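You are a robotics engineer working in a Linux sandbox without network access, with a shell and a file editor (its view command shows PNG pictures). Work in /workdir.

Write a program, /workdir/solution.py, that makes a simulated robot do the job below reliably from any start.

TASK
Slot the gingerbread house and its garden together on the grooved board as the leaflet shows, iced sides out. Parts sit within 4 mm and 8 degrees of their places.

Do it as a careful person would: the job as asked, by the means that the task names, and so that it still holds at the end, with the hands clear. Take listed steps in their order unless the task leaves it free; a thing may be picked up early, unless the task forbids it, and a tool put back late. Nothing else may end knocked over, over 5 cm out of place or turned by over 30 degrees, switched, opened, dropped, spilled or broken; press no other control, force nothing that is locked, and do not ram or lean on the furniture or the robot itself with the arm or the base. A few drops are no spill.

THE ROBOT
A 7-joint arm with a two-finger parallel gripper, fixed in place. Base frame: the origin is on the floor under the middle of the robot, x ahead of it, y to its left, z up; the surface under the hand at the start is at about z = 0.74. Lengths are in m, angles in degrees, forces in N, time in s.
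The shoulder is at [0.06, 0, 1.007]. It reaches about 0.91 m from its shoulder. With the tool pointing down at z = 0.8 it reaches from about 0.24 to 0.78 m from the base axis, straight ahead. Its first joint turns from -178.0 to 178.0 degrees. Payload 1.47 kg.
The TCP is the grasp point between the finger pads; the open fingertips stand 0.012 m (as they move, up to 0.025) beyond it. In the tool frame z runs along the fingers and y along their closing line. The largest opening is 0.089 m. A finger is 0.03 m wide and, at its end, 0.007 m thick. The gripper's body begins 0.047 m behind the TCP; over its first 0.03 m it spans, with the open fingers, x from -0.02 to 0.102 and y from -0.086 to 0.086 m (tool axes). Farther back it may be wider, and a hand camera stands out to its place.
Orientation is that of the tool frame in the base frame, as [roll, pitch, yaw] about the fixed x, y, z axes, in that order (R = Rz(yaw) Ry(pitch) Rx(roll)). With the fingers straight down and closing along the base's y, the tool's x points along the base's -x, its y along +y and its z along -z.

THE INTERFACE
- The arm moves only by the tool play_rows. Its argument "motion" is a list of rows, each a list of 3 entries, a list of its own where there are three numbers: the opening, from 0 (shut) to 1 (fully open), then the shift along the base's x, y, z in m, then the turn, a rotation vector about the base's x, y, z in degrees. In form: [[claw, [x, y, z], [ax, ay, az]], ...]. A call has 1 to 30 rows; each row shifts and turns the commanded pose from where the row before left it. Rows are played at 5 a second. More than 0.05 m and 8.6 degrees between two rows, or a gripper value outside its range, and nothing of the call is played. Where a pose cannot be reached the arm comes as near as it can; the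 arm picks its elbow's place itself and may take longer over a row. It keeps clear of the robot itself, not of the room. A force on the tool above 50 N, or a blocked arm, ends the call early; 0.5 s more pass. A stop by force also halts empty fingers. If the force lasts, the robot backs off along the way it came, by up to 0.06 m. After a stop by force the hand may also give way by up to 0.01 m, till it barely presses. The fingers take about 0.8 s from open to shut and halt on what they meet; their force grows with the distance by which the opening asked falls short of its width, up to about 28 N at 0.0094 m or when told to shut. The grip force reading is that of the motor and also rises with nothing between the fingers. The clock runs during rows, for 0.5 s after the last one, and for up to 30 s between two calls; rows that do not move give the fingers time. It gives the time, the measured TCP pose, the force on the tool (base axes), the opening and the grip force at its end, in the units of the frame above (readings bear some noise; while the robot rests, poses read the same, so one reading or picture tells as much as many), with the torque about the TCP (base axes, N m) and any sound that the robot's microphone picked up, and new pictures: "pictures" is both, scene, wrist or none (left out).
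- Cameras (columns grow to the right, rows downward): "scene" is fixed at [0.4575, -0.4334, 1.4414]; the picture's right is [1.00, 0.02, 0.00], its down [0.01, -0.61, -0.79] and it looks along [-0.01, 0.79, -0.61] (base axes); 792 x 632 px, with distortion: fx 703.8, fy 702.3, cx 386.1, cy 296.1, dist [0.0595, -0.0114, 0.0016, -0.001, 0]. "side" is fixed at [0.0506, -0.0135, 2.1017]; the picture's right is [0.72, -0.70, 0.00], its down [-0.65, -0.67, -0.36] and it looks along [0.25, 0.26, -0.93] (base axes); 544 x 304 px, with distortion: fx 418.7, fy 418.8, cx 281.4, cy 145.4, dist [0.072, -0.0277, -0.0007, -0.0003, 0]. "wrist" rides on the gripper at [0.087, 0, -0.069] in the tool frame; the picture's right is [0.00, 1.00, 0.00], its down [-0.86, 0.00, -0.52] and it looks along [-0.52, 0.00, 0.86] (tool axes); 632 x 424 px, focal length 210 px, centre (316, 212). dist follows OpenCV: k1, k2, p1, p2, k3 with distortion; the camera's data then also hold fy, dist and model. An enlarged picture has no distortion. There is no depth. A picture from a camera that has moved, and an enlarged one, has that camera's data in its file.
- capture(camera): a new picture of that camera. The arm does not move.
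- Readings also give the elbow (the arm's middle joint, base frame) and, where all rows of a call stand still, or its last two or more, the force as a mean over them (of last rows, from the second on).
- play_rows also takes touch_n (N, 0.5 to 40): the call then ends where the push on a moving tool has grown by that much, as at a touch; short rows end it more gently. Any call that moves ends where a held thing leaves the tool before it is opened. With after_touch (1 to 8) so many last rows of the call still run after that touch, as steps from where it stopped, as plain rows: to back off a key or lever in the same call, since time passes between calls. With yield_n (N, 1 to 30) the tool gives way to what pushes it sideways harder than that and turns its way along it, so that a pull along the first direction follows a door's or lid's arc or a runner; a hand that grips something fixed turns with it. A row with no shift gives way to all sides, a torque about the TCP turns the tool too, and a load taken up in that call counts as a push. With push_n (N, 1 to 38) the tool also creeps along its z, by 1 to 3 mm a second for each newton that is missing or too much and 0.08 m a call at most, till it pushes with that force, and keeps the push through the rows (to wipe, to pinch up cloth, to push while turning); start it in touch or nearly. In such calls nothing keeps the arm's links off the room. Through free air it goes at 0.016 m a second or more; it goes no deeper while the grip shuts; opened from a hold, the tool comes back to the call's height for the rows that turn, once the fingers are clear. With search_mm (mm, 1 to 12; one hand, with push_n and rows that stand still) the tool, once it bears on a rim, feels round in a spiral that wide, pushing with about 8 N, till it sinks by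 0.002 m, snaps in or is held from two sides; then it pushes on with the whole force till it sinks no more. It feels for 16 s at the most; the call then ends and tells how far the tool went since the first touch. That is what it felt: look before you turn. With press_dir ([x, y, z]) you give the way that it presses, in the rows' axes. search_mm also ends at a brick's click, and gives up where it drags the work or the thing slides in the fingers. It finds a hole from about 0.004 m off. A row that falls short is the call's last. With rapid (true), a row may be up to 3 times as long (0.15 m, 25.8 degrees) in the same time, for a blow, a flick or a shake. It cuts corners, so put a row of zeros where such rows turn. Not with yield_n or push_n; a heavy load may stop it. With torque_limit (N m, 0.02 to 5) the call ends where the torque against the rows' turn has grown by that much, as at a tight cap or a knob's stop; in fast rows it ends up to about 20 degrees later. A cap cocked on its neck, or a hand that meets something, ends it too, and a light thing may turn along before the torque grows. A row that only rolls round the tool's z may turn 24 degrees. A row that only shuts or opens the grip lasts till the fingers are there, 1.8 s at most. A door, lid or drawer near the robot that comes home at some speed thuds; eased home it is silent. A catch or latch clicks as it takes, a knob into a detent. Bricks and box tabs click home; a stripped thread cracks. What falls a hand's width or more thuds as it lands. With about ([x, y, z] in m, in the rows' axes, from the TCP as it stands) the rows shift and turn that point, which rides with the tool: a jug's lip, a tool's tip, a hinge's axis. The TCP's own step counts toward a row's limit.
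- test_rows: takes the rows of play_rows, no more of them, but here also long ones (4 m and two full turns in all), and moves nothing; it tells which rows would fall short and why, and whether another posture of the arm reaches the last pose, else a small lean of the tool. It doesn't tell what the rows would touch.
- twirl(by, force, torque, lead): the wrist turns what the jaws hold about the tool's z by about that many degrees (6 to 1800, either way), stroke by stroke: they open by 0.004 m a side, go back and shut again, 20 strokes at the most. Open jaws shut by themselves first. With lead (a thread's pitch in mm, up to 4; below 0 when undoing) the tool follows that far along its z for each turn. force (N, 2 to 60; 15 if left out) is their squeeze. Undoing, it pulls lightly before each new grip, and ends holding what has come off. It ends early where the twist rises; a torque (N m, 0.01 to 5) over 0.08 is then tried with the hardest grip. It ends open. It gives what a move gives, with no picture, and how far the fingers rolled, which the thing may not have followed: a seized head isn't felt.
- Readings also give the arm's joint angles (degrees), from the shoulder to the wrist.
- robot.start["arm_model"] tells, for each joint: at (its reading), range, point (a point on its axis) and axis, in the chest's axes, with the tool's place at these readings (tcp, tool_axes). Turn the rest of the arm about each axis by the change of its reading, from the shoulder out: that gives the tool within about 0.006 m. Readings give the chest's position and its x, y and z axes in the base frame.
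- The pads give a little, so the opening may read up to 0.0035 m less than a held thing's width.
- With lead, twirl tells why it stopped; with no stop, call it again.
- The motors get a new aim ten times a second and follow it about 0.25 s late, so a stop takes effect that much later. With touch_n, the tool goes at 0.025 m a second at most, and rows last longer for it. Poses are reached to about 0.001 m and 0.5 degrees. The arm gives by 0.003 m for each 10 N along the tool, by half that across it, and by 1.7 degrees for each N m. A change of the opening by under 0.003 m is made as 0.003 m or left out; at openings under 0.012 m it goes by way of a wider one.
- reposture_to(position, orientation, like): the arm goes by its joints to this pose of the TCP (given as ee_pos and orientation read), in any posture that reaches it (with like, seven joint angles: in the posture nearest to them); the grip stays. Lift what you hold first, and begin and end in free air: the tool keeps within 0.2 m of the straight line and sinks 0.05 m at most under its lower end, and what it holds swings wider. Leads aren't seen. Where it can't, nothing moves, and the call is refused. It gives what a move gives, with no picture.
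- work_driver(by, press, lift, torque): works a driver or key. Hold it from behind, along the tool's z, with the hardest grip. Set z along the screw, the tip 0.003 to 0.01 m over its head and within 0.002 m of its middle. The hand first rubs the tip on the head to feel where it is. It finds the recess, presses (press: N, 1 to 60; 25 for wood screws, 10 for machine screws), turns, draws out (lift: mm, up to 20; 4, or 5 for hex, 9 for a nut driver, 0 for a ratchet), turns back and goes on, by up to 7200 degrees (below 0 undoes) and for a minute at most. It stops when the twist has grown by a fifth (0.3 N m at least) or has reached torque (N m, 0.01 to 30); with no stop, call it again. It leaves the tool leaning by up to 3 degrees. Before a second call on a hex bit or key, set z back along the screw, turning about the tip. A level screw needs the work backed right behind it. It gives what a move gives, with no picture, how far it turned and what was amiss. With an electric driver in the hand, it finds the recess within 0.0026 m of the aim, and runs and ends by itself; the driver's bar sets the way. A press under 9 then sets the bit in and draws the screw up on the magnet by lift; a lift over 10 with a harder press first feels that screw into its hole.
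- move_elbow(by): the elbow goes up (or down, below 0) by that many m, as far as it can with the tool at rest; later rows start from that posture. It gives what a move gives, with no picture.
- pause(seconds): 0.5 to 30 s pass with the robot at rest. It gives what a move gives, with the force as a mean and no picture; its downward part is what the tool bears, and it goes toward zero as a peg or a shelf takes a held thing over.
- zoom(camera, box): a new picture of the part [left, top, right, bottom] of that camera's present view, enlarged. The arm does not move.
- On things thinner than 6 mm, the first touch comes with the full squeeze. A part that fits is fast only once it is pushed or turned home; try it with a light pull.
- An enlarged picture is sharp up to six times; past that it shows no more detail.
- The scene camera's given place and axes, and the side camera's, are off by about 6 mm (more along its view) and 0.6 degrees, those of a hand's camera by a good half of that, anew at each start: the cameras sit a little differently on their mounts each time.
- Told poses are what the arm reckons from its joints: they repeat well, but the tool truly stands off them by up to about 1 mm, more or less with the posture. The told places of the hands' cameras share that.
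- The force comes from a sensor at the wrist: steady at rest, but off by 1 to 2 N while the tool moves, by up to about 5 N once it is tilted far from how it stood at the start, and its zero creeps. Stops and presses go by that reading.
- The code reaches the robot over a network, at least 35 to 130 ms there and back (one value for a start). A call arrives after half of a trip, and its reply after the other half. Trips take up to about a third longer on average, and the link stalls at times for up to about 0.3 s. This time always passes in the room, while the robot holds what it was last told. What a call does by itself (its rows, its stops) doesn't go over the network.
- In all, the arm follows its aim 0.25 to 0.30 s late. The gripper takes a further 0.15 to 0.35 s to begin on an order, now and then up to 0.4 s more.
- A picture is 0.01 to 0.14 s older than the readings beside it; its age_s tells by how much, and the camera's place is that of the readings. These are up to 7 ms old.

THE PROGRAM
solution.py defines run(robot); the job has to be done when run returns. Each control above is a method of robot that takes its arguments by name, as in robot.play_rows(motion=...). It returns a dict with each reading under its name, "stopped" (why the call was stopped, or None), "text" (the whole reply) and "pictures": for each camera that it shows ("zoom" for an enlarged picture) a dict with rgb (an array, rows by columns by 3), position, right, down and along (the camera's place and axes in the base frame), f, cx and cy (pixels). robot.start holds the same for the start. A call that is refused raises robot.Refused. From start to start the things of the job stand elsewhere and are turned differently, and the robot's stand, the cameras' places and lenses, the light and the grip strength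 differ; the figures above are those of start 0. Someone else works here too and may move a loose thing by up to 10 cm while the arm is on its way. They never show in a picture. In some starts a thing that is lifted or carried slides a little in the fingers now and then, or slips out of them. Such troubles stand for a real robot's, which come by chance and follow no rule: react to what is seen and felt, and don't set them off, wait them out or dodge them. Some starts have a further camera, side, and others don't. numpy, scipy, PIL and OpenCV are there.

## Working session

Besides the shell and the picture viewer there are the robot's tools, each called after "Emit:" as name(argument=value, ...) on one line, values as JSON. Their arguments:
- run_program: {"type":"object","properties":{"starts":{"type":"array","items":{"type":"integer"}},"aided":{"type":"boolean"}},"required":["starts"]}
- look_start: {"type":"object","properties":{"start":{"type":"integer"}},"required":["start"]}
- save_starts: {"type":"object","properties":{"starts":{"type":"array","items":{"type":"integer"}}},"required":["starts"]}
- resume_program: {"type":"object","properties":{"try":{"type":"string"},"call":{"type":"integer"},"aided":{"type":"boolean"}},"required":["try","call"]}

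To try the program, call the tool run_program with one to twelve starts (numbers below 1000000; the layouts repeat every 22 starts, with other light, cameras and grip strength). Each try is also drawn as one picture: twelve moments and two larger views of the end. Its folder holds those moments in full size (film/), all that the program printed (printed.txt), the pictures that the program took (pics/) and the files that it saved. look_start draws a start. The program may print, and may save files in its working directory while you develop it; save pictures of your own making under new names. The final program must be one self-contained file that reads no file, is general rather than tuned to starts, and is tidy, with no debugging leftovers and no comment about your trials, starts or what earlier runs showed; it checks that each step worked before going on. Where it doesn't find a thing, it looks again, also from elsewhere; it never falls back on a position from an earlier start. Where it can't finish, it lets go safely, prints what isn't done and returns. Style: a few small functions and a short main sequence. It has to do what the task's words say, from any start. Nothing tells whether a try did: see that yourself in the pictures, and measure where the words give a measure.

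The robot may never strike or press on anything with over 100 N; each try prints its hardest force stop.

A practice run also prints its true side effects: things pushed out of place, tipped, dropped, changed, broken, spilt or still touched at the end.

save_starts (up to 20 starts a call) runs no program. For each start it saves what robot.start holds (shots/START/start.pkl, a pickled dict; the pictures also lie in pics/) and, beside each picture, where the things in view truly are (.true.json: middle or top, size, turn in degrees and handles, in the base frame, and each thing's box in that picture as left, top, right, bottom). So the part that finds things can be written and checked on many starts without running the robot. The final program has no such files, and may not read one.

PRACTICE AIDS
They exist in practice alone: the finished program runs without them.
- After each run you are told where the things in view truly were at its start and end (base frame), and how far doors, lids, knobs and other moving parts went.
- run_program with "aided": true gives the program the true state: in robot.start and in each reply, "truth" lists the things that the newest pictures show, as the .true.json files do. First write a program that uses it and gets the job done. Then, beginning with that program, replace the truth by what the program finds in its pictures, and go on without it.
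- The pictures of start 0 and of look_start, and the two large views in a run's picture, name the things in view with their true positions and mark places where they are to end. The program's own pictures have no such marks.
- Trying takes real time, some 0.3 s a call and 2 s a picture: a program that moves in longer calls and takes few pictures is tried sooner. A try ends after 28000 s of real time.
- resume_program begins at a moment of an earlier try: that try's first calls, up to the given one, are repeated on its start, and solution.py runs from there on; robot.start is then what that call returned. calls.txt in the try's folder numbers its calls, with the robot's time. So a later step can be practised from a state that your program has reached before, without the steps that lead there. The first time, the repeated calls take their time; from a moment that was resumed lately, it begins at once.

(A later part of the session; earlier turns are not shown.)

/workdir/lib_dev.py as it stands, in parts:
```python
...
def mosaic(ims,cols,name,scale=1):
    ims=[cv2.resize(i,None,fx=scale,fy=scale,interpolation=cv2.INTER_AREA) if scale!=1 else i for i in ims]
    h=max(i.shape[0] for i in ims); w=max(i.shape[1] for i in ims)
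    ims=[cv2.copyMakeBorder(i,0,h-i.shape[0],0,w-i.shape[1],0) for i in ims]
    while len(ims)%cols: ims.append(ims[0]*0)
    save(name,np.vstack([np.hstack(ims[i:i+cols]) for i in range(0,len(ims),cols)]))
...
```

```bash
cd /workdir && sed -n 1,330p solution.py
```

```text
"""Builds the gingerbread house and its garden on the grooved board, in the leaflet's order.

Lengths are in mm and angles in degrees; poses are 4 x 4 matrices. A part's frame has its origin
in the middle of its foot, x along it, z up and the iced side toward -y.
"""
import collections
import contextlib
import functools
import heapq
import itertools
import math

import cv2
import numpy as np
from numpy.linalg import inv, norm
from scipy.optimize import least_squares
from scipy.spatial import cKDTree
from scipy.spatial.transform import Rotation


# ---------------------------------------------------------------- geometry

def pose(x=0, y=0, z=0, rx=0, ry=0, rz=0):
    matrix = np.eye(4)
    matrix[:3, :3] = Rotation.from_euler('xyz', [rx, ry, rz], degrees=True).as_matrix()
    matrix[:3, 3] = x, y, z
    return matrix


def moved(matrix, points):
    return np.asarray(points, float) @ matrix[:3, :3].T + matrix[:3, 3]


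def shifted(matrix, shift):
    """The pose, or poses, shifted along the base's axes."""
    matrix = matrix.copy()
    matrix[..., :3, 3] += shift
    return matrix


def raised(matrix, height):
    return shifted(matrix, (0, 0, height))


def turn_between(a, b):
    return Rotation.from_matrix(b[:3, :3] @ a[:3, :3].T).as_rotvec(degrees=True)


def turned(matrix, turn, pivot):
    """The pose turned by a rotation vector about a point of the base frame."""
    spin = np.eye(4)
    spin[:3, :3] = Rotation.from_rotvec(turn, degrees=True).as_matrix()
    spin[:3, 3] = pivot - spin[:3, :3] @ pivot
    return spin @ matrix


def apart(a, b):
    return norm(b[:3, 3] - a[:3, 3]), norm(turn_between(a, b))


def line(a, b, step):
    """Poses from a (left out) to b, at most step mm and 8 degrees apart."""
    shift, turn = b[:3, 3] - a[:3, 3], turn_between(a, b)
    count = max(1, math.ceil(max(norm(shift) / step, norm(turn) / min(8, step))))
    return [shifted(turned(a, turn * t, a[:3, 3]), shift * t) for t in np.arange(1, count + 1) / count]


def prism(outline, low, high, axis=1):
    outline = np.array(outline, float)
    return np.stack([np.insert(outline, axis, low, 1), np.insert(outline, axis, high, 1)])


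def box(x0, x1, y0, y1, z0, z1):
    return prism([(x0, y0), (x1, y0), (x1, y1), (x0, y1)], z0, z1, axis=2)


def mirrored(half):
    return half + [(-x, z) for x, z in half[::-1] if x]


def oblong(x, y):
    return [(-x, y), (-x, -y), (x, -y), (x, y), (-x, y)]


def inside(outline, spacing):
    """A grid of points within a flat outline."""
    outline = np.float32(outline)
    spans = (np.arange(low + spacing / 2, high, spacing) for low, high in zip(outline.min(0), outline.max(0)))
    points = [p for p in itertools.product(*spans) if cv2.pointPolygonTest(outline, np.float32(p), False) > 0]
    return np.reshape(points, (-1, 2))


def skin(solid, spacing):
    """Points spread over the surface of a prism."""
    axis = np.argmax(np.abs(solid[1, 0] - solid[0, 0]))
    flat, (low, high) = np.delete(solid[0], axis, 1), solid[:, 0, axis]
    rim = np.vstack([np.linspace(a, b, int(norm(b - a) // spacing) + 1, endpoint=False)
                     for a, b in zip(flat, np.roll(flat, -1, 0))])
    levels = np.linspace(low, high, max(2, round((high - low) / spacing)))
    return np.vstack([*prism(inside(flat, spacing), low, high, axis), *(np.insert(rim, axis, v, 1) for v in levels)])


# ---------------------------------------------------------------- the kit

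THICK = 7
OUTLINES = {
    'gable': mirrored([(62, 0), (62, 56.5), (76.7, 76), (70.6, 82.2), (62, 73.5), (48.3, 87), (46.2, 84.5),
                       (46.2, 40), (37.8, 40), (37.8, 97.4), (0, 135)]),
    'wall': mirrored([(37.8, 0), (37.8, 41), (46.2, 41), (46.2, 0), (65, 0), (65, 78)]),
    'roof': mirrored([(70, 0), (70, 85)]),
    'short tree': mirrored([(33, 0), (33, 10), (22, 34), (26, 34), (15, 66), (6.2, 66), (4.2, 63), (4.2, 33)]),
    'tall tree': mirrored([(0, 34), (4.2, 34), (4.2, 0), (33, 0), (33, 10), (22, 34), (26, 34), (15, 66), (18, 66),
                           (0, 98)]),
    'fence': mirrored([(32, 0), (32, 30), (24, 38), (16, 30), (8, 38), (0, 30)]),
    'dog': [(-28, 0), (28, 0), (28, 10), (16, 10), (16, 36), (31, 39), (32, 49), (23, 50), (19, 60), (13, 51), (7, 37),
            (-15, 35), (-22, 49), (-28, 46), (-23, 28), (-27, 10)],
    'chimney': mirrored([(0, 14), (14, 0), (18, 0), (18, 42)]),
}
ONE_SIDED = ('gable', 'wall', 'roof')                   # the kinds that are iced on one face only
RACKS = ((315, 53.0, ('fence', 'short tree', 'tall tree', 'wall', 'roof', 'window gable')),    # length, pitch, contents
         (275, 56.25, ('fence', 'dog', 'wall', 'roof', 'door gable')))
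GROOVES = ((-45, 67, 63, [(-27, 27)]), (-45, -17, 63, [(-27, 27)]),             # x, y, end stops, rails
           (98, 45, 34, [(-30, -9), (9, 30)]), (100, -50, 29, [(-27, 27)]),
           (-105, -80, 33, [(-27, 27)]), (15, -80, 33, [(-27, 27)]))
HOUSE = pose(-45, 25)
HOOK = (61.7, 72.6)                     # the notch of a gable in which a roof's lower edge rests
TABLE_Z = 740
FLAT = (3, 3, 0, 0, 0, 2)               # likely errors (x, y, z, rx, ry, rz) of a thing that stands on the table,
RACKED = (0.5, 0.5, 0, 2, 0, 0.5)       # of a part as it came in its rack,
LOOSE = (5, 1.5, 1.5, 3, 2, 1.5)        # and of a part that has been handled


class Thing:
    """Prisms by colour, at a pose that rides with a parent; surround is a line on the bare table round it."""

    def __init__(self, name, solids, local, parent=None, surround=(), spacing=6):
        self.name, self.solids, self.local, self.parent, self.surround = name, solids, local, parent, surround
        self.points = {colour: np.vstack([skin(s, spacing) for s in group]) for colour, group in solids.items()}
        self.cloud = np.vstack([np.zeros((0, 3)), *self.points.values()])
        self.slack, self.grooves = FLAT, []

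    @property
    def pose(self):
        return self.local if self.parent is None else self.parent.pose @ self.local

    def hand_over(self, parent, at):
        self.parent, self.local = parent, at if parent is None else inv(parent.pose) @ at

    def swap(self, other):
        self.parent, self.local, other.parent, other.local = other.parent, other.local, self.parent, self.local


def make_part(name, local, parent=None):
    kind = 'gable' if 'gable' in name else name
    half = 12 if kind == 'chimney' else THICK / 2
    solids = {'brown': [prism(OUTLINES[kind], -half, half)]}
    if kind == 'chimney':
        solids['icing'] = [box(-17, 17, -11, 11, 42, 43.5)]
    part = Thing(name, solids, local, parent, oblong(30, 24))
    part.kind, part.slack = kind, RACKED if parent else FLAT
    part.middle = np.array([0, 0, np.max(OUTLINES[kind], 0)[1] / 2])
    part.span = 150 + 2 * part.middle[2]            # how much a close picture of it shows
    part.missed = []                    # grips that failed where it now lies
    part.dragged = []                   # from where to where it was meant to be slid
    return part


def flattened(part, at):
    """The pose that a part takes when it comes to lie flat on the table."""
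    axes = at[:3, :3].T if part.kind == 'chimney' else at[:3, 1:2].T
    turn = Rotation.align_vectors([(0, 0, 1)], [max((*axes, *-axes), key=lambda axis: axis[2])])[0]
    at = turned(at, turn.as_rotvec(degrees=True), moved(at, part.middle))
    return raised(at, TABLE_Z - moved(at, part.cloud)[:, 2].min())


def settle(part, holders):
    """Takes a part's measured pose as sure, and the part to rest on the table or a holder where it all but does."""
    part.slack, flat = (*(1.5 - 1.2 * np.abs(part.pose[2, :3])), 0.3, 0.3, 0.3), flattened(part, part.pose)
    if norm(moved(flat - part.pose, part.middle)) < 3 and apart(flat, part.pose)[1] < 8:
        return part.hand_over(None, flat)
    foot = min(moved(part.pose, part.cloud), key=lambda point: point[2])
    below = [holder for holder in holders if (np.abs(moved(inv(holder.pose), foot)) < holder.cloud.max(0))[:2].all()]
    for level in [holder.pose[2, 3] for holder in below] + [TABLE_Z]:
        if -6 < foot[2] - level < 3:
            return part.hand_over(part.parent, raised(part.pose, level - foot[2]))


def rail(side, gap, width, height):
    section = (0, 0), (width, 0), (width, height), (2, height), (0, height - 2.6)
    return np.add(section, (gap, 0)) * (side, 1)


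def make_board():
    rails = []
    for (x, y, stop, spans), side in itertools.product(GROOVES, (1, -1)):
        rails += [prism(rail(side, 4, 4, 8.8) + (y, 0), x + a, x + b, axis=0) for a, b in spans]
        rails.append(prism(rail(side, stop, 4, 7) + (x, 0), y - 6, y + 6))
    plate = mirrored([(145, -100), (150, -95), (150, 95), (145, 100)])
    solids = {'green': rails, 'white': [prism(plate, -8, 0, axis=2)]}
    board = Thing('board', solids, pose(z=TABLE_Z + 10), surround=oblong(162, 112), spacing=10)
    board.grooves = [(pose(x, y), stop) for x, y, stop, _ in GROOVES]
    return board


def make_rack(length, pitch, names):
    places = pitch * (np.arange(len(names)) - (len(names) - 1) / 2)
    rails = [prism(rail(side, 4.5, 5, 12) + (y, 0), -50, 50, axis=0) for y in places for side in (1, -1)]
    solids = {'wood': [box(-55, 55, -length / 2, length / 2, -7, 0), *rails]}
    rack = Thing('rack', solids, pose(z=TABLE_Z + 8), surround=oblong(80, length / 2 + 12), spacing=10)
    rack.grooves = [(pose(y=y), 100) for y in places]
    return [rack] + [make_part(name, pose(y=y), rack) for y, name in zip(places, names)]


def make_leaflet():
    sheet = prism([(0, 0), (2, 0), (143, 265), (141, 265)], -210, 210, axis=0)
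    surround = [(-230, 30), (-230, -15), (0, -15), (230, -15), (230, 30)]
    return Thing('leaflet', {'white': [sheet]}, pose(z=TABLE_Z), surround=surround, spacing=15)


# ---------------------------------------------------------------- vision

LAYERS = ('icing', 'brown', 'green', 'wood', 'white')       # each is taken to hide those after it
TABLE_HUE = (-0.2, 0.13)


def ramp(value, low, high):
    return np.clip((value - low) / (high - low), 0, 1)


def hues(rgb):
    """The logarithms of red and of blue over green."""
    smooth = cv2.GaussianBlur(rgb, (0, 0), 0.8) + 4
    return np.log(smooth[..., 0] / smooth[..., 1]), np.log(smooth[..., 2] / smooth[..., 1])


def white_balance(rgb):
    """The gains that bring the table, the bluest large surface in a picture, to its usual colour."""
    red, blue = hues(np.float32(rgb))
    lit = rgb[..., 1] > 50
    table = lit & (blue - red > np.percentile((blue - red)[lit], 90))
    for _ in range(5):
        hue = np.median(red[table]), np.median(blue[table])
        table = lit & (np.hypot(red - hue[0], blue - hue[1]) < 0.06)
    return np.float32(np.exp([TABLE_HUE[0] - hue[0], 0, TABLE_HUE[1] - hue[1]]))


def colour_maps(rgb):
    """How well each pixel fits each material, from 0 to 1."""
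    red, blue = hues(rgb)
    brown = ramp(red + 0.6 * blue, 0.02, 0.14) * ramp(red, 0.2, 0.35)
    table = ramp(blue - red, 0.08, 0.26) * ramp(blue, -0.08, 0.02)
    white = (1 - table) * ramp(np.hypot(red, blue), 0.34, 0.2) * ramp(rgb[..., 1], 50, 90)
    return {'brown': brown, 'white': white, 'icing': white, 'table': table * ramp(abs(rgb[..., 1] - 125), 95, 70),
            'green': ramp(-red - blue, 0.2, 0.55) * ramp(-red, 0.05, 0.2),
            'wood': (1 - brown) * ramp(-blue, 0.12, 0.28) * ramp(red, 0, 0.1)}


class Camera(Thing):
    """How a camera sits on its carrier, and how its colours are put right."""

    def __init__(self, picture, carrier):
        told = np.stack([picture[key] for key in ('right', 'down', 'along', 'position')], 1) * (1, 1, 1, 1000)
        super().__init__('camera', {}, inv(carrier) @ np.vstack([told, (0, 0, 0, 1)]))
        self.gains = white_balance(picture['rgb'])


class View:
    """A picture by a camera that rides on a carrier; blockers are convex solids that hide things from it."""

    def __init__(self, picture, camera, carrier, blockers):
        self.rgb = picture['rgb'] * camera.gains
        self.maps = colour_maps(self.rgb)
        self.focal = np.array([picture['f'], picture.get('fy', picture['f'])])
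        self.centre = np.array([picture['cx'], picture['cy']]) - 0.5
        self.radial = picture.get('dist', (0, 0))[:2]
        self.size = np.array(self.rgb.shape[1::-1])
        self.camera, self.carrier, self.blockers = camera, carrier, blockers

    @property
    def pose(self):
        return self.carrier @ self.camera.local

    def project(self, frame, points):
        """Pixels of points given in a frame; what lies behind the camera falls far outside."""
        seen = moved(inv(self.pose) @ frame, points)
        flat = seen[..., :2] / np.maximum(seen[..., 2:], 1)
        square = np.minimum((flat ** 2).sum(-1, keepdims=True), 1.5)
        return flat * (1 + self.radial[0] * square + self.radial[1] * square ** 2) * self.focal + self.centre

    def facing(self, thing):
        """The direction from a thing to the camera, in the thing's axes."""
        toward = moved(inv(thing.pose), self.pose[:3, 3])
        return toward / norm(toward)

    def covered(self, things=()):
        """Mask of what the hand and these things hide."""
        mask = np.zeros(self.size[::-1], np.uint8)
        solids = [moved(thing.pose, solid) for thing in things for group in thing.solids.values() for solid in group]
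        for solid in self.blockers + solids:
            pixels = self.project(np.eye(4), solid.reshape(-1, 3)).clip(-9e4, 9e4)
            cv2.fillConvexPoly(mask, cv2.convexHull(pixels.astype(np.int32)), 1)
        return mask


def sample(image, pixels, border=cv2.BORDER_REPLICATE):
    pixels = pixels.astype(np.float32)
    return cv2.remap(image, pixels[..., 0], pixels[..., 1], cv2.INTER_LINEAR, borderMode=border)


def in_front(view, frame, solid):
    """The part of a prism that lies in front of the lens."""
    depths = moved(inv(view.pose) @ frame, solid)[..., 2].min(0) - 25
    kept = []
    for i, depth in enumerate(depths):
        if (depth > 0) != (depths[i - 1] > 0):
            kept.append(solid[:, i] + (solid[:, i - 1] - solid[:, i]) * depth / (depth - depths[i - 1]))
        if depth > 0:
            kept.append(solid[:, i])
    return np.reshape(kept, (-1, 2, 3)).swapaxes(0, 1)


def contour(view, frame, solid, mask):
    """Paints a prism into the mask. Returns points on its contour and the contour's normals in the picture."""
    solid = in_front(view, frame, solid)
    corners, count = view.project(frame, solid), solid.shape[1]
    if not count or np.abs(corners).max() > 5e4:
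        return np.zeros((0, 3)), np.zeros((0, 2))
    i = np.arange(count)
    j = (i + 1) % count
    faces = [corners[0], corners[1, ::-1], *np.stack([corners[0, j], corners[0, i], corners[1, i], corners[1, j]], 1)]
```

```bash
cd /workdir && python3 - <<'EOF'
from dev import *
ims=[cv2.imread(f'runs/061_start64/pics/{n}_zoom.png')[:,:,::-1].copy() for n in (499,501,503,505)]
print([i.shape for i in ims])
mosaic(ims,2,'v')
im=cv2.imread('runs/061_start64/film.png'); print(im.shape)
EOF
```

```text
[(424, 632, 3), (424, 632, 3), (424, 632, 3), (424, 632, 3)]
(1000, 1280, 3)
```

View /workdir/pics/v.png

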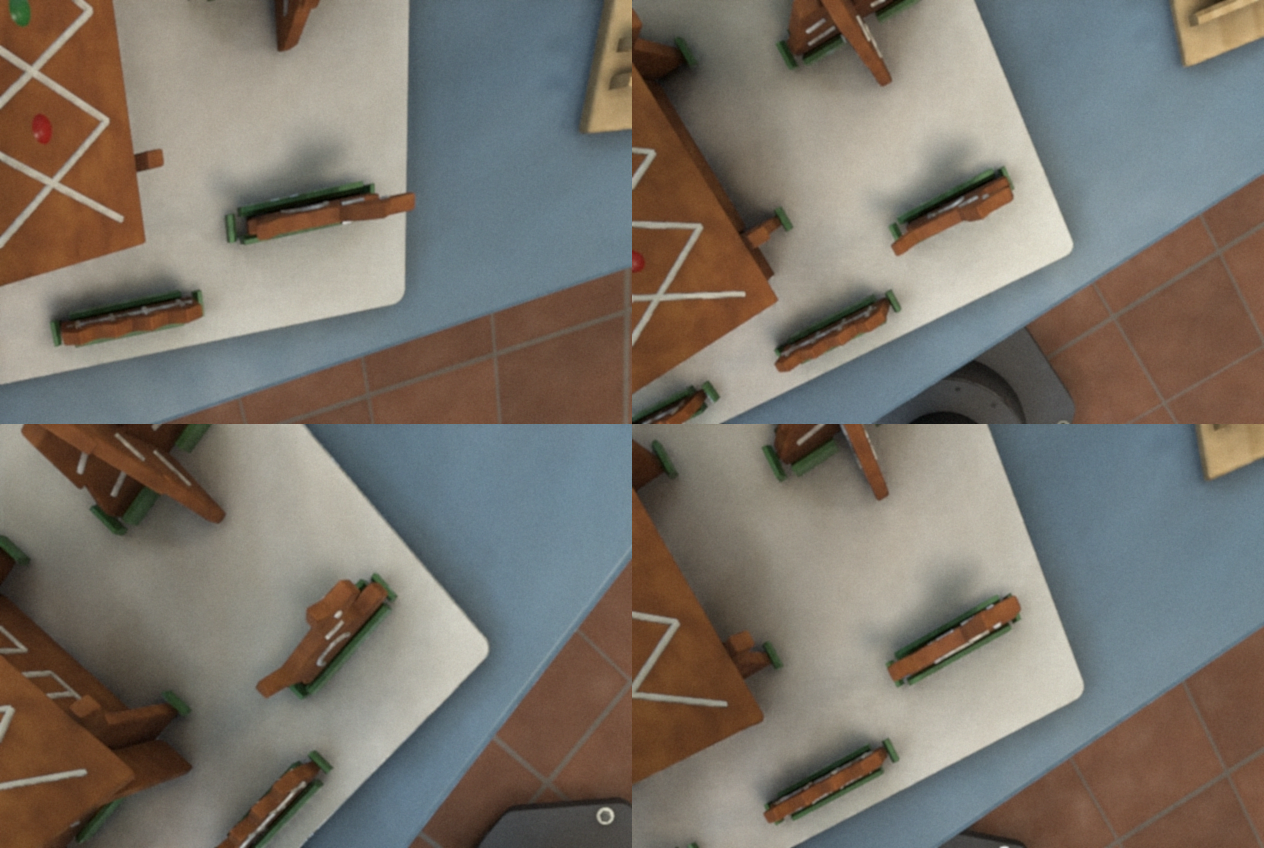

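View /workdir/runs/061_start64/film.png

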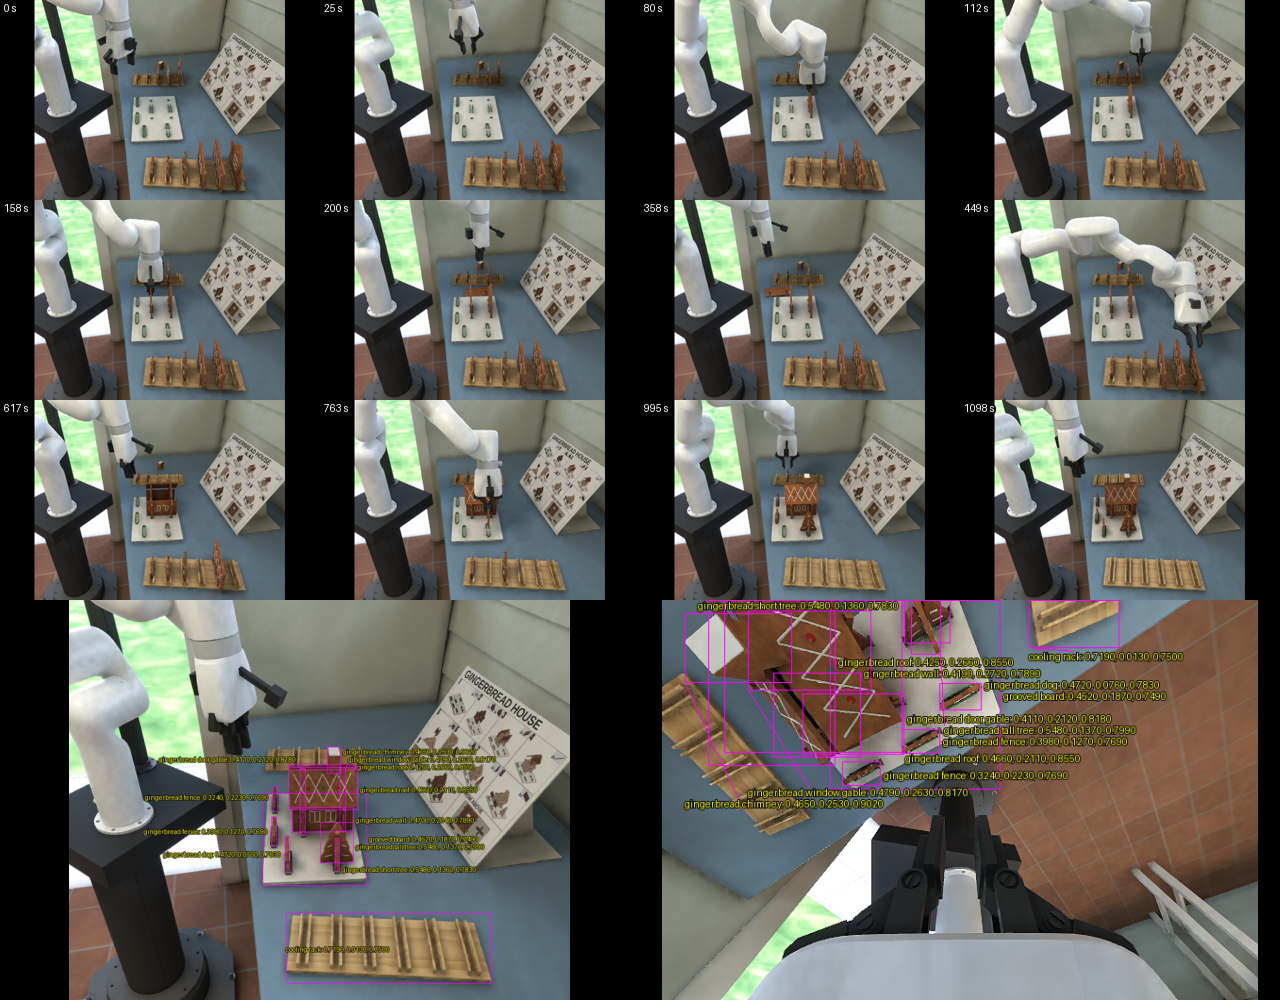

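```bash
cd /workdir && cat > solution.py <<'EOF'
def run(robot):
    r = robot.capture(camera='scene')
    for t in r.get('truth') or []:
        print(t)
EOF
sed -n 1330,1723p final_059.py
```

```text
    yield entries(table, part, place, depth)
    yield beds(table, part, [0]) if part.kind == 'chimney' else stands(table, part, [0] + [180] * (part.kind == 'roof'))
    if part.kind in ('wall', 'roof'):
        yield stands(table, part, (90, -90))
    yield beds(table, part, (90, -90))
    turn = math.degrees(math.atan2(-part.pose[2, 0], part.pose[2, 2]))
    if part.kind == 'chimney':                  # one that lies on its side, or stands on its head, is only carried
        yield beds(table, part, [0], 90 * round(turn / 90))
    else:                                       # one that stands on its side is leant over and let lie down
        yield beds(table, part, (30, -30), turn)


def intruders(part, at, cloud):
    """How many of the points lie well within a part at a pose."""
    points = moved(inv(at), cloud)
    points = points[(np.abs(points - part.middle) < (80, part.cloud[:, 1].max() - 1, 70)).all(1)]
    outline = np.float32(OUTLINES[part.kind])
    return sum(cv2.pointPolygonTest(outline, point, True) > 2 for point in points[:, ::2].tolist())


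def is_free(table, part, way, *left_out):
    """Whether a part can pass through these poses without running into anything."""
    cloud = table.cloud(part.pose, part, *left_out)
    return max(intruders(part, at, cloud) for at in way) <= intruders(part, part.pose, cloud) + 1


def can_lift(table, part):
    return is_free(table, part, line(part.pose, raised(part.pose, 150), 4), *table.holders())


def plan(table, part, place, depth, away_from=None):
    """The best move to the part's place, or else to a spot from which it can be gripped better; None if it has none.

    With away_from, the move only clears the part off the board and away from that point."""
    nearer = []
    for spots in stages(table, part, place, depth):
        if away_from is not None:
            spots = [spot for spot in spots if spot.parent is not table.board
                     and norm(moved(pose_of(spot), part.middle) - away_from) > 130]
        tried = []
        for grip, start, spot in itertools.islice(moves(table, part, part.pose, spots), 300):
            if sum(spot is other for other in tried) >= (1 if any(nearer) else 6):
                continue
            tried.append(spot)
            onward = (next(moves(table, part, left_at(part, spot), group), None) for group in nearer)
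            if (not any(nearer) or any(onward)) and table.arm.can_go(start, pose_of(spot) @ grip.tool):
                return grip, start, spot
        nearer.append(spots)
    return None


def room(table, part, at):
    """The gap, up to 12, that the hand can keep in gripping a part at a pose; less for poor grips or under eaves."""
    cloud, points, choice = table.cloud(at, part), moved(at, part.cloud), grips(part.kind)
    tools = at @ np.array([grip.tool for grip in choice])
    costs = awkwardness(tools) + [grip.cost + 99 * (part.kind in PINCHES and not grip.edgewise) for grip in choice]
    gap = lambda i: min(clearance(raised(tools[i], z), choice[i].opening, cloud, TABLE_Z - 10) for z in (5, 50))
    roofed = cKDTree(cloud[cloud[:, 2] > points[:, 2].max(), :2]).query(points[:, :2])[0].min() < 3
    return max(min(12, gap(i)) - costs[i] / 4 for i in np.argsort(costs)[:48:3]) - 10 * roofed


def drags(table, part):
    """The poses to which a lying part can be slid in a straight line, those with the most room first."""
    things = cKDTree(table.cloud(part.pose, part, radius=500)[:, :2])
    margin = lambda at: cv2.pointPolygonTest(table.corners, moved(at, part.middle)[:2].tolist(), True)
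    stuck = [(end - start)[:3, 3] for start, end in part.dragged
             if norm(moved(start - part.pose, part.middle)) < 10]
    found = []
    for heading in range(0, 360, 10):
        at, direction = part.pose, pose(rz=heading)[:3, 0]
        failures = sum(direction @ shift > 0.8 * norm(shift) for shift in stuck)
        for distance in range(20, 250, 20):
            before, at = at, shifted(at, 20 * direction)
            if things.query(moved(at, part.cloud[::3])[:, :2])[0].min() > 5:
                at = flattened(part, at)
            if margin(at) < min(80, margin(before)) or not is_free(table, part, line(before, at, 4)):
                break
            visits = sum(norm(moved(start - at, part.middle)) < 40 for start, _ in part.dragged)
            found.append((distance / 50 + 3 * visits + 8 * failures - room(table, part, at), at))
    return [at for _, at in sorted(found, key=lambda option: option[0])]


def plan_drag(table, part):
    """Where shut fingertips can press on a lying part to slide it into the open, and its pose then; or None."""
    if moved(part.pose, part.middle)[2] > TABLE_Z + 50 or abs(lean_of(part.pose)) < 30 and part.kind != 'chimney':
        return None
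    over = (2 * part.cloud[:, 1].max() + 9) * UP
    axes = np.array([pose(rz=bearing) @ pose(ry=tilt) @ pose(rz=roll - bearing) @ DOWN @ pose(z=-TIP)
                     for tilt in (0, 20, 40, 55) for bearing in range(0, 360, 30 if tilt else 360)
                     for roll in range(0, 360, 30)])
    cloud = table.cloud(part.pose, part, radius=500)
    for end in drags(table, part)[:10]:
        first, last = (shifted(axes, moved(at, part.middle) + over) for at in (part.pose, end))
        costs = awkwardness(first) + awkwardness(last)
        for i in np.argsort(costs)[:np.isfinite(costs).sum()]:
            back = -axes[i, :3, 2]
            way = [*way_up(first[i], back), *line(first[i], last[i], 25), *way_up(last[i], back)]
            if all(clearance(tool, 10, cloud) > 5 for tool in way):
                return first[i], end
    return None


# ---------------------------------------------------------------- taking and placing

Job = collections.namedtuple('Job', 'part place depth')
SLIDE = 45                              # how far a part may have slid down between the fingers
CAUGHT = 30                             # a slotted part that stops higher up than this may be caught on its mate


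def approach(table, job, away_from):
    """Brings the open hand over a part. Gives the grip, the tool's pose for it and the spot that it suits, or None."""
    arm, part = table.arm, job.part
    for _ in range(4):
        arm.untwist()
        move = plan(table, *job, away_from)
        if move is None:
            return None
        grip, start, spot = move
        seen_at, arm.opening = part.pose, grip.opening
        table.go_to(shifted(start, HOVER * upward(start)))
        if table.track(part) and max(apart(seen_at, part.pose)) < 6:
            return grip, part.pose @ inv(seen_at) @ start, spot
    raise Mishap('it could not be measured')


def take(arm, part, grip, start):
    """Grips the part and lifts it out of its groove."""
    up = upward(start)
    if reach_for(arm, grip, start, up):
        arm.set_jaws(max(0, grip.width - (4 if part.kind == 'chimney' else 9)))    # no harder, since gingerbread dents
        if arm.gripping and arm.width < grip.width + 2:
            slack = inv(arm.hand.pose) @ start
            part.parent, part.local = arm.hand, shifted(inv(grip.tool), slack[:3, 3] * (1, 0, 1))
            part.missed, arm.load = [], True
            return arm.move(shifted(arm.aim, 14 * up), step=4)
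        arm.set_jaws(grip.opening)
    part.missed.append(grip)
    arm.glide(shifted(start, HOVER * up))
    raise Mishap('it could not be gripped')


def reach_for(arm, grip, start, up):
    """Brings the open fingers round a part. Tells whether nothing was in their way."""
    if not grip.edgewise:
        return arm.glide(start, step=5, touch_n=4)
    growth = start[:3, 2] * (tip_at(grip.width) - tip_at(arm.width))            # the fingers lengthen as they shut
    arm.glide(shifted(start, 11 * up + growth), step=5)
    arm.glide(shifted(start, -2.5 * up + growth), step=0.7, touch_n=3, settle=0)
    short = (arm.hand.pose - start)[:3, 3] @ up - growth @ up
    arm.move(shifted(arm.hand.pose, 0.8 * up - growth))
    return short < 4.5


def carry(table, part, grip, spot):
    """Brings the held part over a spot, no higher than the things on the way ask for, and measures it there."""
    arm = table.arm
    for looks_left in (3, 2, 1, 0):
        seen_at = pose_of(spot)
        above = raised(seen_at @ inv(part.local), spot.depth + SLIDE)
        pivot = moved(part.local, part.middle * grip.edgewise)
        cloud = table.cloud(above, part, radius=900)
        things = cKDTree(cloud)
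        for height in np.arange(max(arm.aim[2, 3], above[2, 3]), 1100, 10):
            way = crossing(arm.aim, above, height, pivot)
            points = np.vstack([moved(tool @ part.local, part.cloud[::4]) for tool in way])
            points = np.vstack([points, points - (SLIDE - 20) * UP])
            if (points[:, 2].min() > TABLE_Z + 19 and things.query(points, distance_upper_bound=19)[0].min() > 19
                    and all(clearance(tool, arm.width, cloud) > 20 for tool in way)):
                break
        arm.travel(above, height, pivot)
        if not (spot.parent and looks_left) or table.track(spot.parent) and max(apart(seen_at, pose_of(spot))) < 6:
            return


def seat(arm, part, grip, spot):
    """Lowers the part by touch, trying again a little aside where it catches. Tells whether it went in."""
    home = pose_of(spot)
    goal, pivot = home @ inv(part.local), part.local[:3, 3]
    short = lambda: arm.hand.pose[2, 3] - goal[2, 3]
    asides = [(0, 0), (-2.5, 0), (2.5, 0), (0, 1.5), (0, -1.5), (0, 0)]
    slide, force = CAUGHT if spot.depth > GROOVE else SLIDE, 4
    if grip.edgewise:                           # such a hold is less exact, and bears less
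        asides[1:1], slide, force = [(0, y) for y in (2, -2, 4, -4)], 6, 2.5
    highest = 0
    for along, across in asides:
        if spot.depth == GROOVE:
            along *= max(1, highest / 20)       # a part that has slid far down may have slid aside too
        target = shifted(goal, home[:3, :2] @ (along, across) * (1, 1, 0))
        arm.glide(raised(target, arm.aim[2, 3] - goal[2, 3]), pivot, settle=0, touch_n=force)
        arm.glide(raised(target, -3), pivot, step=force / 2, touch_n=force, settle=0)
        if 1.5 < short() < slide and spot.depth >= GROOVE and not grip.edgewise:
            arm.press([arm.aim] * 12, 6, yield_n=1.5)                           # the chamfers guide it in
        highest = max(highest, short())
        if short() < slide and (short() < max(2.5, highest - 4) or spot.depth != GROOVE):
            break
        arm.move(raised(arm.hand.pose, 2.5), step=3)
    return short() < slide


def lay_roof(arm, roof, home):
    """Lets a roof that stands in the hooks lean on the inner finger, and draws that finger to the ridge."""
    arm.set_jaws(22)
    arm.move(raised(arm.aim, max(0, TIP - 22 - moved(roof.local, roof.cloud)[:, 2].min())), step=4)
    tips = moved(arm.aim, [(x, y, TIP) for x in (-16, 16) for y in (-11, 11)])
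    tips = moved(inv(home @ pose(y=THICK / 2, rx=45)), tips)
    inner = tips[tips[:, 1] > tips[:, 1].mean()]
    tip = inner[inner[:, 2].argmin()]
    arm.move(shifted(arm.aim, (home @ pose(rx=45))[:3, 1:3] @ (np.array([55, 60]) - tip[1:])), step=3)


def in_place(table, job):
    part, home = job.part, table.board.pose @ job.place
    return part in table.things and part.parent is not table.arm.hand and any(
        norm(moved(home - part.pose, part.middle)) < 3.5 and apart(home @ turn, part.pose)[1] < 4
        for turn in alike(part))


def nudge(table, job):
    """Pushes a roof that lies too far along the ridge back by its end. False if that is not how the part lies."""
    arm, part, home = table.arm, job.part, table.board.pose @ job.place
    along = moved(inv(home) @ part.pose, part.middle)[0]
    if part.kind != 'roof' or abs(along) < 2 or not in_place(table, job._replace(place=job.place @ pose(along))):
        return False
    beside = home @ pose(*part.middle, rx=45) @ pose(math.copysign(85, along), 0, TIP - 8)
    goal = min((beside @ pose(rz=roll) @ DOWN for roll in (0, 180)), key=lambda tool: abs(posture(tool)[1]))
    start = shifted(goal, home[:3, 0] * (along + math.copysign(6, along)))
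    arm.opening = 0
    table.go_to(raised(start, HOVER))
    if arm.glide(start, step=5, touch_n=3):
        arm.glide(goal, step=1, touch_n=3)
        part.hand_over(table.board, shifted(part.pose, -along * home[:3, 0]))
    arm.through([within_reach(raised(start, z), (0, 0, TIP)) for z in (0, HOVER)])
    if not table.confirm(part):
        recover(table, job)
    return True


def drag(table, job):
    """Slides a part that lies where it cannot be gripped out into the open. False if there is no way to."""
    arm, part = table.arm, job.part
    move = plan_drag(table, part)
    if move is None:
        return False
    start, end = move
    part.dragged.append((part.pose, end))
    arm.opening = 10
    back = -HOVER * start[:3, 2]
    table.go_to(shifted(start, back))
    if arm.glide(start, step=5, touch_n=3) and not arm.glide(raised(start, -22), step=2, touch_n=3, settle=0):
        shift = moved(end - part.pose, part.middle) * (1, 1, 0)
        arm.press(line(arm.aim, shifted(arm.aim, shift * (1 + 3 / norm(shift))), 2), 4)
        part.hand_over(None, end)
    arm.through([raised(arm.aim, 8), shifted(arm.aim, 8 * UP + back)])
    part.missed = []
    recover(table, job)
    return True


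def shift_part(table, job, away_from=None):
    """Moves a part to its place, or a step nearer to that, and looks whether it stays. False if it has no grip."""
    arm, part = table.arm, job.part
    move = approach(table, job, away_from)
    if move is None:
        return False
    grip, start, spot = move
    origin = Spot(part.parent, part.local, max(GROOVE, job.depth * (part.parent is table.board)))
    take(arm, part, grip, start)
    for spot in spot, origin:                   # a part that does not go in is put back
        carry(table, part, grip, spot)
        if seat(arm, part, grip, spot):
            break
    rest, arm.load = left_at(part, spot), False
    part.hand_over(arm.hand, pose_of(spot))
    if part.kind == 'roof' and spot.depth == HOOKED:
        rest = table.board.pose @ job.place
        lay_roof(arm, part, rest)
    else:
        arm.set_jaws(min(grip.opening, grip.width + 12))
    part.hand_over(spot.parent, rest)
    arm.glide(raised(arm.aim, 55), step=5)
    if spot is origin or not table.confirm(part):
        recover(table, job)
    if spot is origin:
        look_over(table)
    nudge(table, job)
    return True


def look_over(table):
    """Looks at the board from four sides, and finds anew the unracked parts that are not as they were left."""
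    unracked = [part for part in table.parts() if part.parent in (None, table.board)]
    table.review(unracked, table.look_round(table.board.pose[:3, 3], None, 160))


def recover(table, job):
    """Finds a part that has gone astray, and the parts that it has knocked on its way."""
    part = job.part
    path = [moved(part.pose, part.middle)]
    views = table.locate(part, table.board.pose @ job.place)
    path.append(moved(part.pose, part.middle))
    near = {other: other.pose for other in table.parts(part)
            if norm((path - other.pose[:3, 3])[:, :2], axis=1).min() < 200}
    table.review(near, views)
    for other, before in near.items():          # of two with one outline, the knocked one stays near where it stood
        if other.kind == part.kind and apart(before, part.pose)[0] < apart(before, other.pose)[0]:
            part.swap(other)


def let_go(table):
    """Sets down by touch, on the bare table, whatever is still held, and lifts the open hand clear."""
    arm = table.arm
    for part in table.family(arm.hand)[1:]:
        if arm.load:
            arm.load = False
            for place in free_places(table, part)[:1]:
                over = from_polar(*to_polar(pose(*place))[:2], *to_polar(arm.aim)[2:])
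                arm.through(arm.route(arm.aim, over, table.top() + 150))
            arm.glide(raised(arm.aim, TABLE_Z - arm.aim[2, 3]), step=5, touch_n=4)
        arm.set_jaws(arm.width + 14)
        part.hand_over(None, part.pose)
    arm.glide(raised(arm.aim, 60))
    arm.opening = 30


def attempt(action, table, job, *details):
    """Does something with a part, and finds the part again if that goes wrong. False if it could not be begun."""
    try:
        return action(table, job, *details)
    except Mishap as mishap:
        print(f'Looking for the {job.part.name}: {mishap}.')
        let_go(table)
        recover(table, job)
        return True


def make_room(table, part, at, jobs):
    """Clears away one of these jobs' parts that is out of its rack and close to a part at a pose, the last first."""
    shadow = cKDTree(moved(at, part.cloud)[:, :2])
    close = [job for job in jobs[::-1] if job.part.parent in (None, table.board)
             and not (job.part.kind == part.kind == 'roof' and in_place(table, job))
             and shadow.query(moved(job.part.pose, job.part.cloud)[:, :2])[0].min() < 20 and can_lift(table, job.part)]
    return any(attempt(shift_part, table, job, moved(at, part.middle)) for job in close)


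def advance(table, earlier, job, later):
    """Makes one move toward getting a part to its place; with none to make, looks at the part again."""
    part, free = job.part, can_lift(table, job.part)
    if not (attempt(nudge, table, job)
            or make_room(table, part, table.board.pose @ job.place, later)
            or free and attempt(shift_part, table, job)
            or make_room(table, part, part.pose, later)
            or attempt(drag, table, job)
            or not free and attempt(shift_part, table, job)
            or make_room(table, part, part.pose, earlier)):
        part.missed = []
        recover(table, job)


def build(table, jobs):
    """Works on the first part that is not at its place, until a last look shows them all there."""
    tries = collections.Counter()
    while True:
        first = next((i for i, job in enumerate(jobs) if not in_place(table, job)), None)
        if first is None:
            look_over(table)
            if all(in_place(table, job) for job in jobs):
                return
            continue
        job = jobs[first]
        tries[first] += 1
        if tries[first] > 16:
            raise Trouble(f'the {job.part.name} would not stay at its place')
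        advance(table, jobs[:first], job, jobs[first + 1:])
        if in_place(table, job):
            job.part.hand_over(table.board, table.board.pose @ job.place)


def allot(table):
    """Gives each step its part, the nearer of two that are alike first."""
    spare = sorted(table.things, key=lambda thing: to_polar(thing.pose)[1])
    return [Job(spare.pop([thing.name for thing in spare].index(name)), place, depth) for name, place, depth in STEPS]


def run(robot):
    table, jobs = Table(Arm(robot)), []
    try:
        table.survey()
        jobs = allot(table)
        build(table, jobs)
    except (Trouble, Mishap, robot.Refused) as trouble:
        left = [job.part.name for job in jobs if not in_place(table, job)] if jobs else ['all parts']
        print(f'Stopped: {trouble}. Not in place: {", ".join(left)}.')
        with contextlib.suppress(robot.Refused):
            let_go(table)
```

Emit:
resume_program(try="061_start64", call=456, aided=true)

```text
start 64: the program ran to its end; ended at 1098 s after 1 calls; force stops 0; side effects: none; picture: runs/062_start64/film.png
truly, at the start (base frame, m): grooved board middle [0.452, 0.187, 0.749], turned -53.0 degrees; gingerbread fence middle [0.19, 0.396, 0.767], turned -56.0 degrees; gingerbread dog middle [0.237, 0.427, 0.778], turned -56.0 degrees; gingerbread wall middle [0.283, 0.459, 0.787], turned -56.0 degrees; gingerbread roof middle [0.329, 0.491, 0.79], turned -56.0 degrees; gingerbread door gable middle [0.376, 0.522, 0.815], turned -56.0 degrees; gingerbread fence middle [0.606, -0.056, 0.767], turned -59.0 degrees; gingerbread short tree middle [0.652, -0.028, 0.781], turned -59.0 degrees; gingerbread tall tree middle [0.697, -0.001, 0.797], turned -59.0 degrees; gingerbread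 wall middle [0.742, 0.027, 0.787], turned -59.0 degrees; gingerbread roof middle [0.787, 0.054, 0.79], turned -59.0 degrees; gingerbread window gable middle [0.833, 0.082, 0.815], turned -59.0 degrees; gingerbread chimney middle [0.213, 0.586, 0.762], turned 91.0 degrees; cooling rack middle [0.283, 0.459, 0.75], turned -56.0 degrees
truly, at the end (base frame, m): grooved board middle [0.452, 0.187, 0.749], turned -53.0 degrees; gingerbread fence middle [0.324, 0.223, 0.769], turned 127.0 degrees; gingerbread dog middle [0.472, 0.076, 0.783], turned -53.0 degrees; gingerbread wall middle [0.419, 0.272, 0.789], turned -143.0 degrees; gingerbread roof middle [0.425, 0.266, 0.855], turned -143.0 degrees; gingerbread door gable middle [0.411, 0.212, 0.818], turned -53.0 degrees; gingerbread fence middle [0.398, 0.127, 0.769], turned 127.0 degrees; gingerbread short tree middle [0.548, 0.136, 0.783], turned -53.0 degrees; gingerbread tall tree middle [0.548, 0.137, 0.799], turned -143.0 degrees; gingerbread wall middle [0.47, 0.204, 0.789], turned 37.0 degrees; gingerbread roof middle [0.466, 0.211, 0.855], turned 37.0 degrees; gingerbread window gable middle [0.479, 0.263, 0.817], turned 127.0 degrees; gingerbread chimney middle [0.465, 0.253, 0.902], turned -53.0 degrees; cooling rack middle [0.719, 0.013, 0.75], turned -59.0 degrees
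{'name': 'grooved board', 'centre': [0.452, 0.187, 0.749], 'size': [0.3, 0.2, 0.019], 'yaw': -53.0, 'tilt': 0, 'foot_top_z': [0.74, 0.759]}
{'name': 'gingerbread fence', 'centre': [0.324, 0.223, 0.769], 'size': [0.064, 0.007, 0.038], 'yaw': 127.0, 'tilt': 0, 'foot_top_z': [0.75, 0.788]}
{'name': 'gingerbread dog', 'centre': [0.472, 0.076, 0.783], 'size': [0.06, 0.007, 0.06], 'yaw': -53.0, 'tilt': 7, 'foot_top_z': [0.75, 0.817]}
{'name': 'gingerbread wall', 'centre': [0.419, 0.272, 0.789], 'size': [0.13, 0.007, 0.078], 'yaw': -143.0, 'tilt': 0, 'foot_top_z': [0.75, 0.828]}
{'name': 'gingerbread roof', 'centre': [0.425, 0.266, 0.855], 'size': [0.14, 0.007, 0.085], 'yaw': -143.0, 'tilt': 45, 'foot_top_z': [0.823, 0.888]}
{'name': 'gingerbread door gable', 'centre': [0.411, 0.212, 0.818], 'size': [0.154, 0.007, 0.135], 'yaw': -53.0, 'tilt': 1, 'foot_top_z': [0.75, 0.885]}
{'name': 'gingerbread fence', 'centre': [0.398, 0.127, 0.769], 'size': [0.064, 0.007, 0.038], 'yaw': 127.0, 'tilt': 0, 'foot_top_z': [0.75, 0.788]}
{'name': 'gingerbread short tree', 'centre': [0.548, 0.136, 0.783], 'size': [0.066, 0.007, 0.066], 'yaw': -53.0, 'tilt': 0, 'foot_top_z': [0.75, 0.816]}
{'name': 'gingerbread tall tree', 'centre': [0.548, 0.137, 0.799], 'size': [0.066, 0.007, 0.098], 'yaw': -143.0, 'tilt': 0, 'foot_top_z': [0.75, 0.848]}
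{'name': 'gingerbread wall', 'centre': [0.47, 0.204, 0.789], 'size': [0.13, 0.007, 0.078], 'yaw': 37.0, 'tilt': 0, 'foot_top_z': [0.75, 0.828]}
{'name': 'gingerbread roof', 'centre': [0.466, 0.211, 0.855], 'size': [0.14, 0.007, 0.085], 'yaw': 37.0, 'tilt': 45, 'foot_top_z': [0.823, 0.888]}
{'name': 'gingerbread window gable', 'centre': [0.479, 0.263, 0.817], 'size': [0.154, 0.007, 0.135], 'yaw': 127.0, 'tilt': 0, 'foot_top_z': [0.75, 0.885]}
{'name': 'gingerbread chimney', 'centre': [0.465, 0.253, 0.902], 'size': [0.036, 0.024, 0.044], 'yaw': -53.0, 'tilt': 0, 'foot_top_z': [0.88, 0.924]}
{'name': 'cooling rack', 'centre': [0.719, 0.013, 0.75], 'size': [0.11, 0.315, 0.02], 'yaw': -59.0, 'tilt': 0, 'foot_top_z': [0.74, 0.76]}
```

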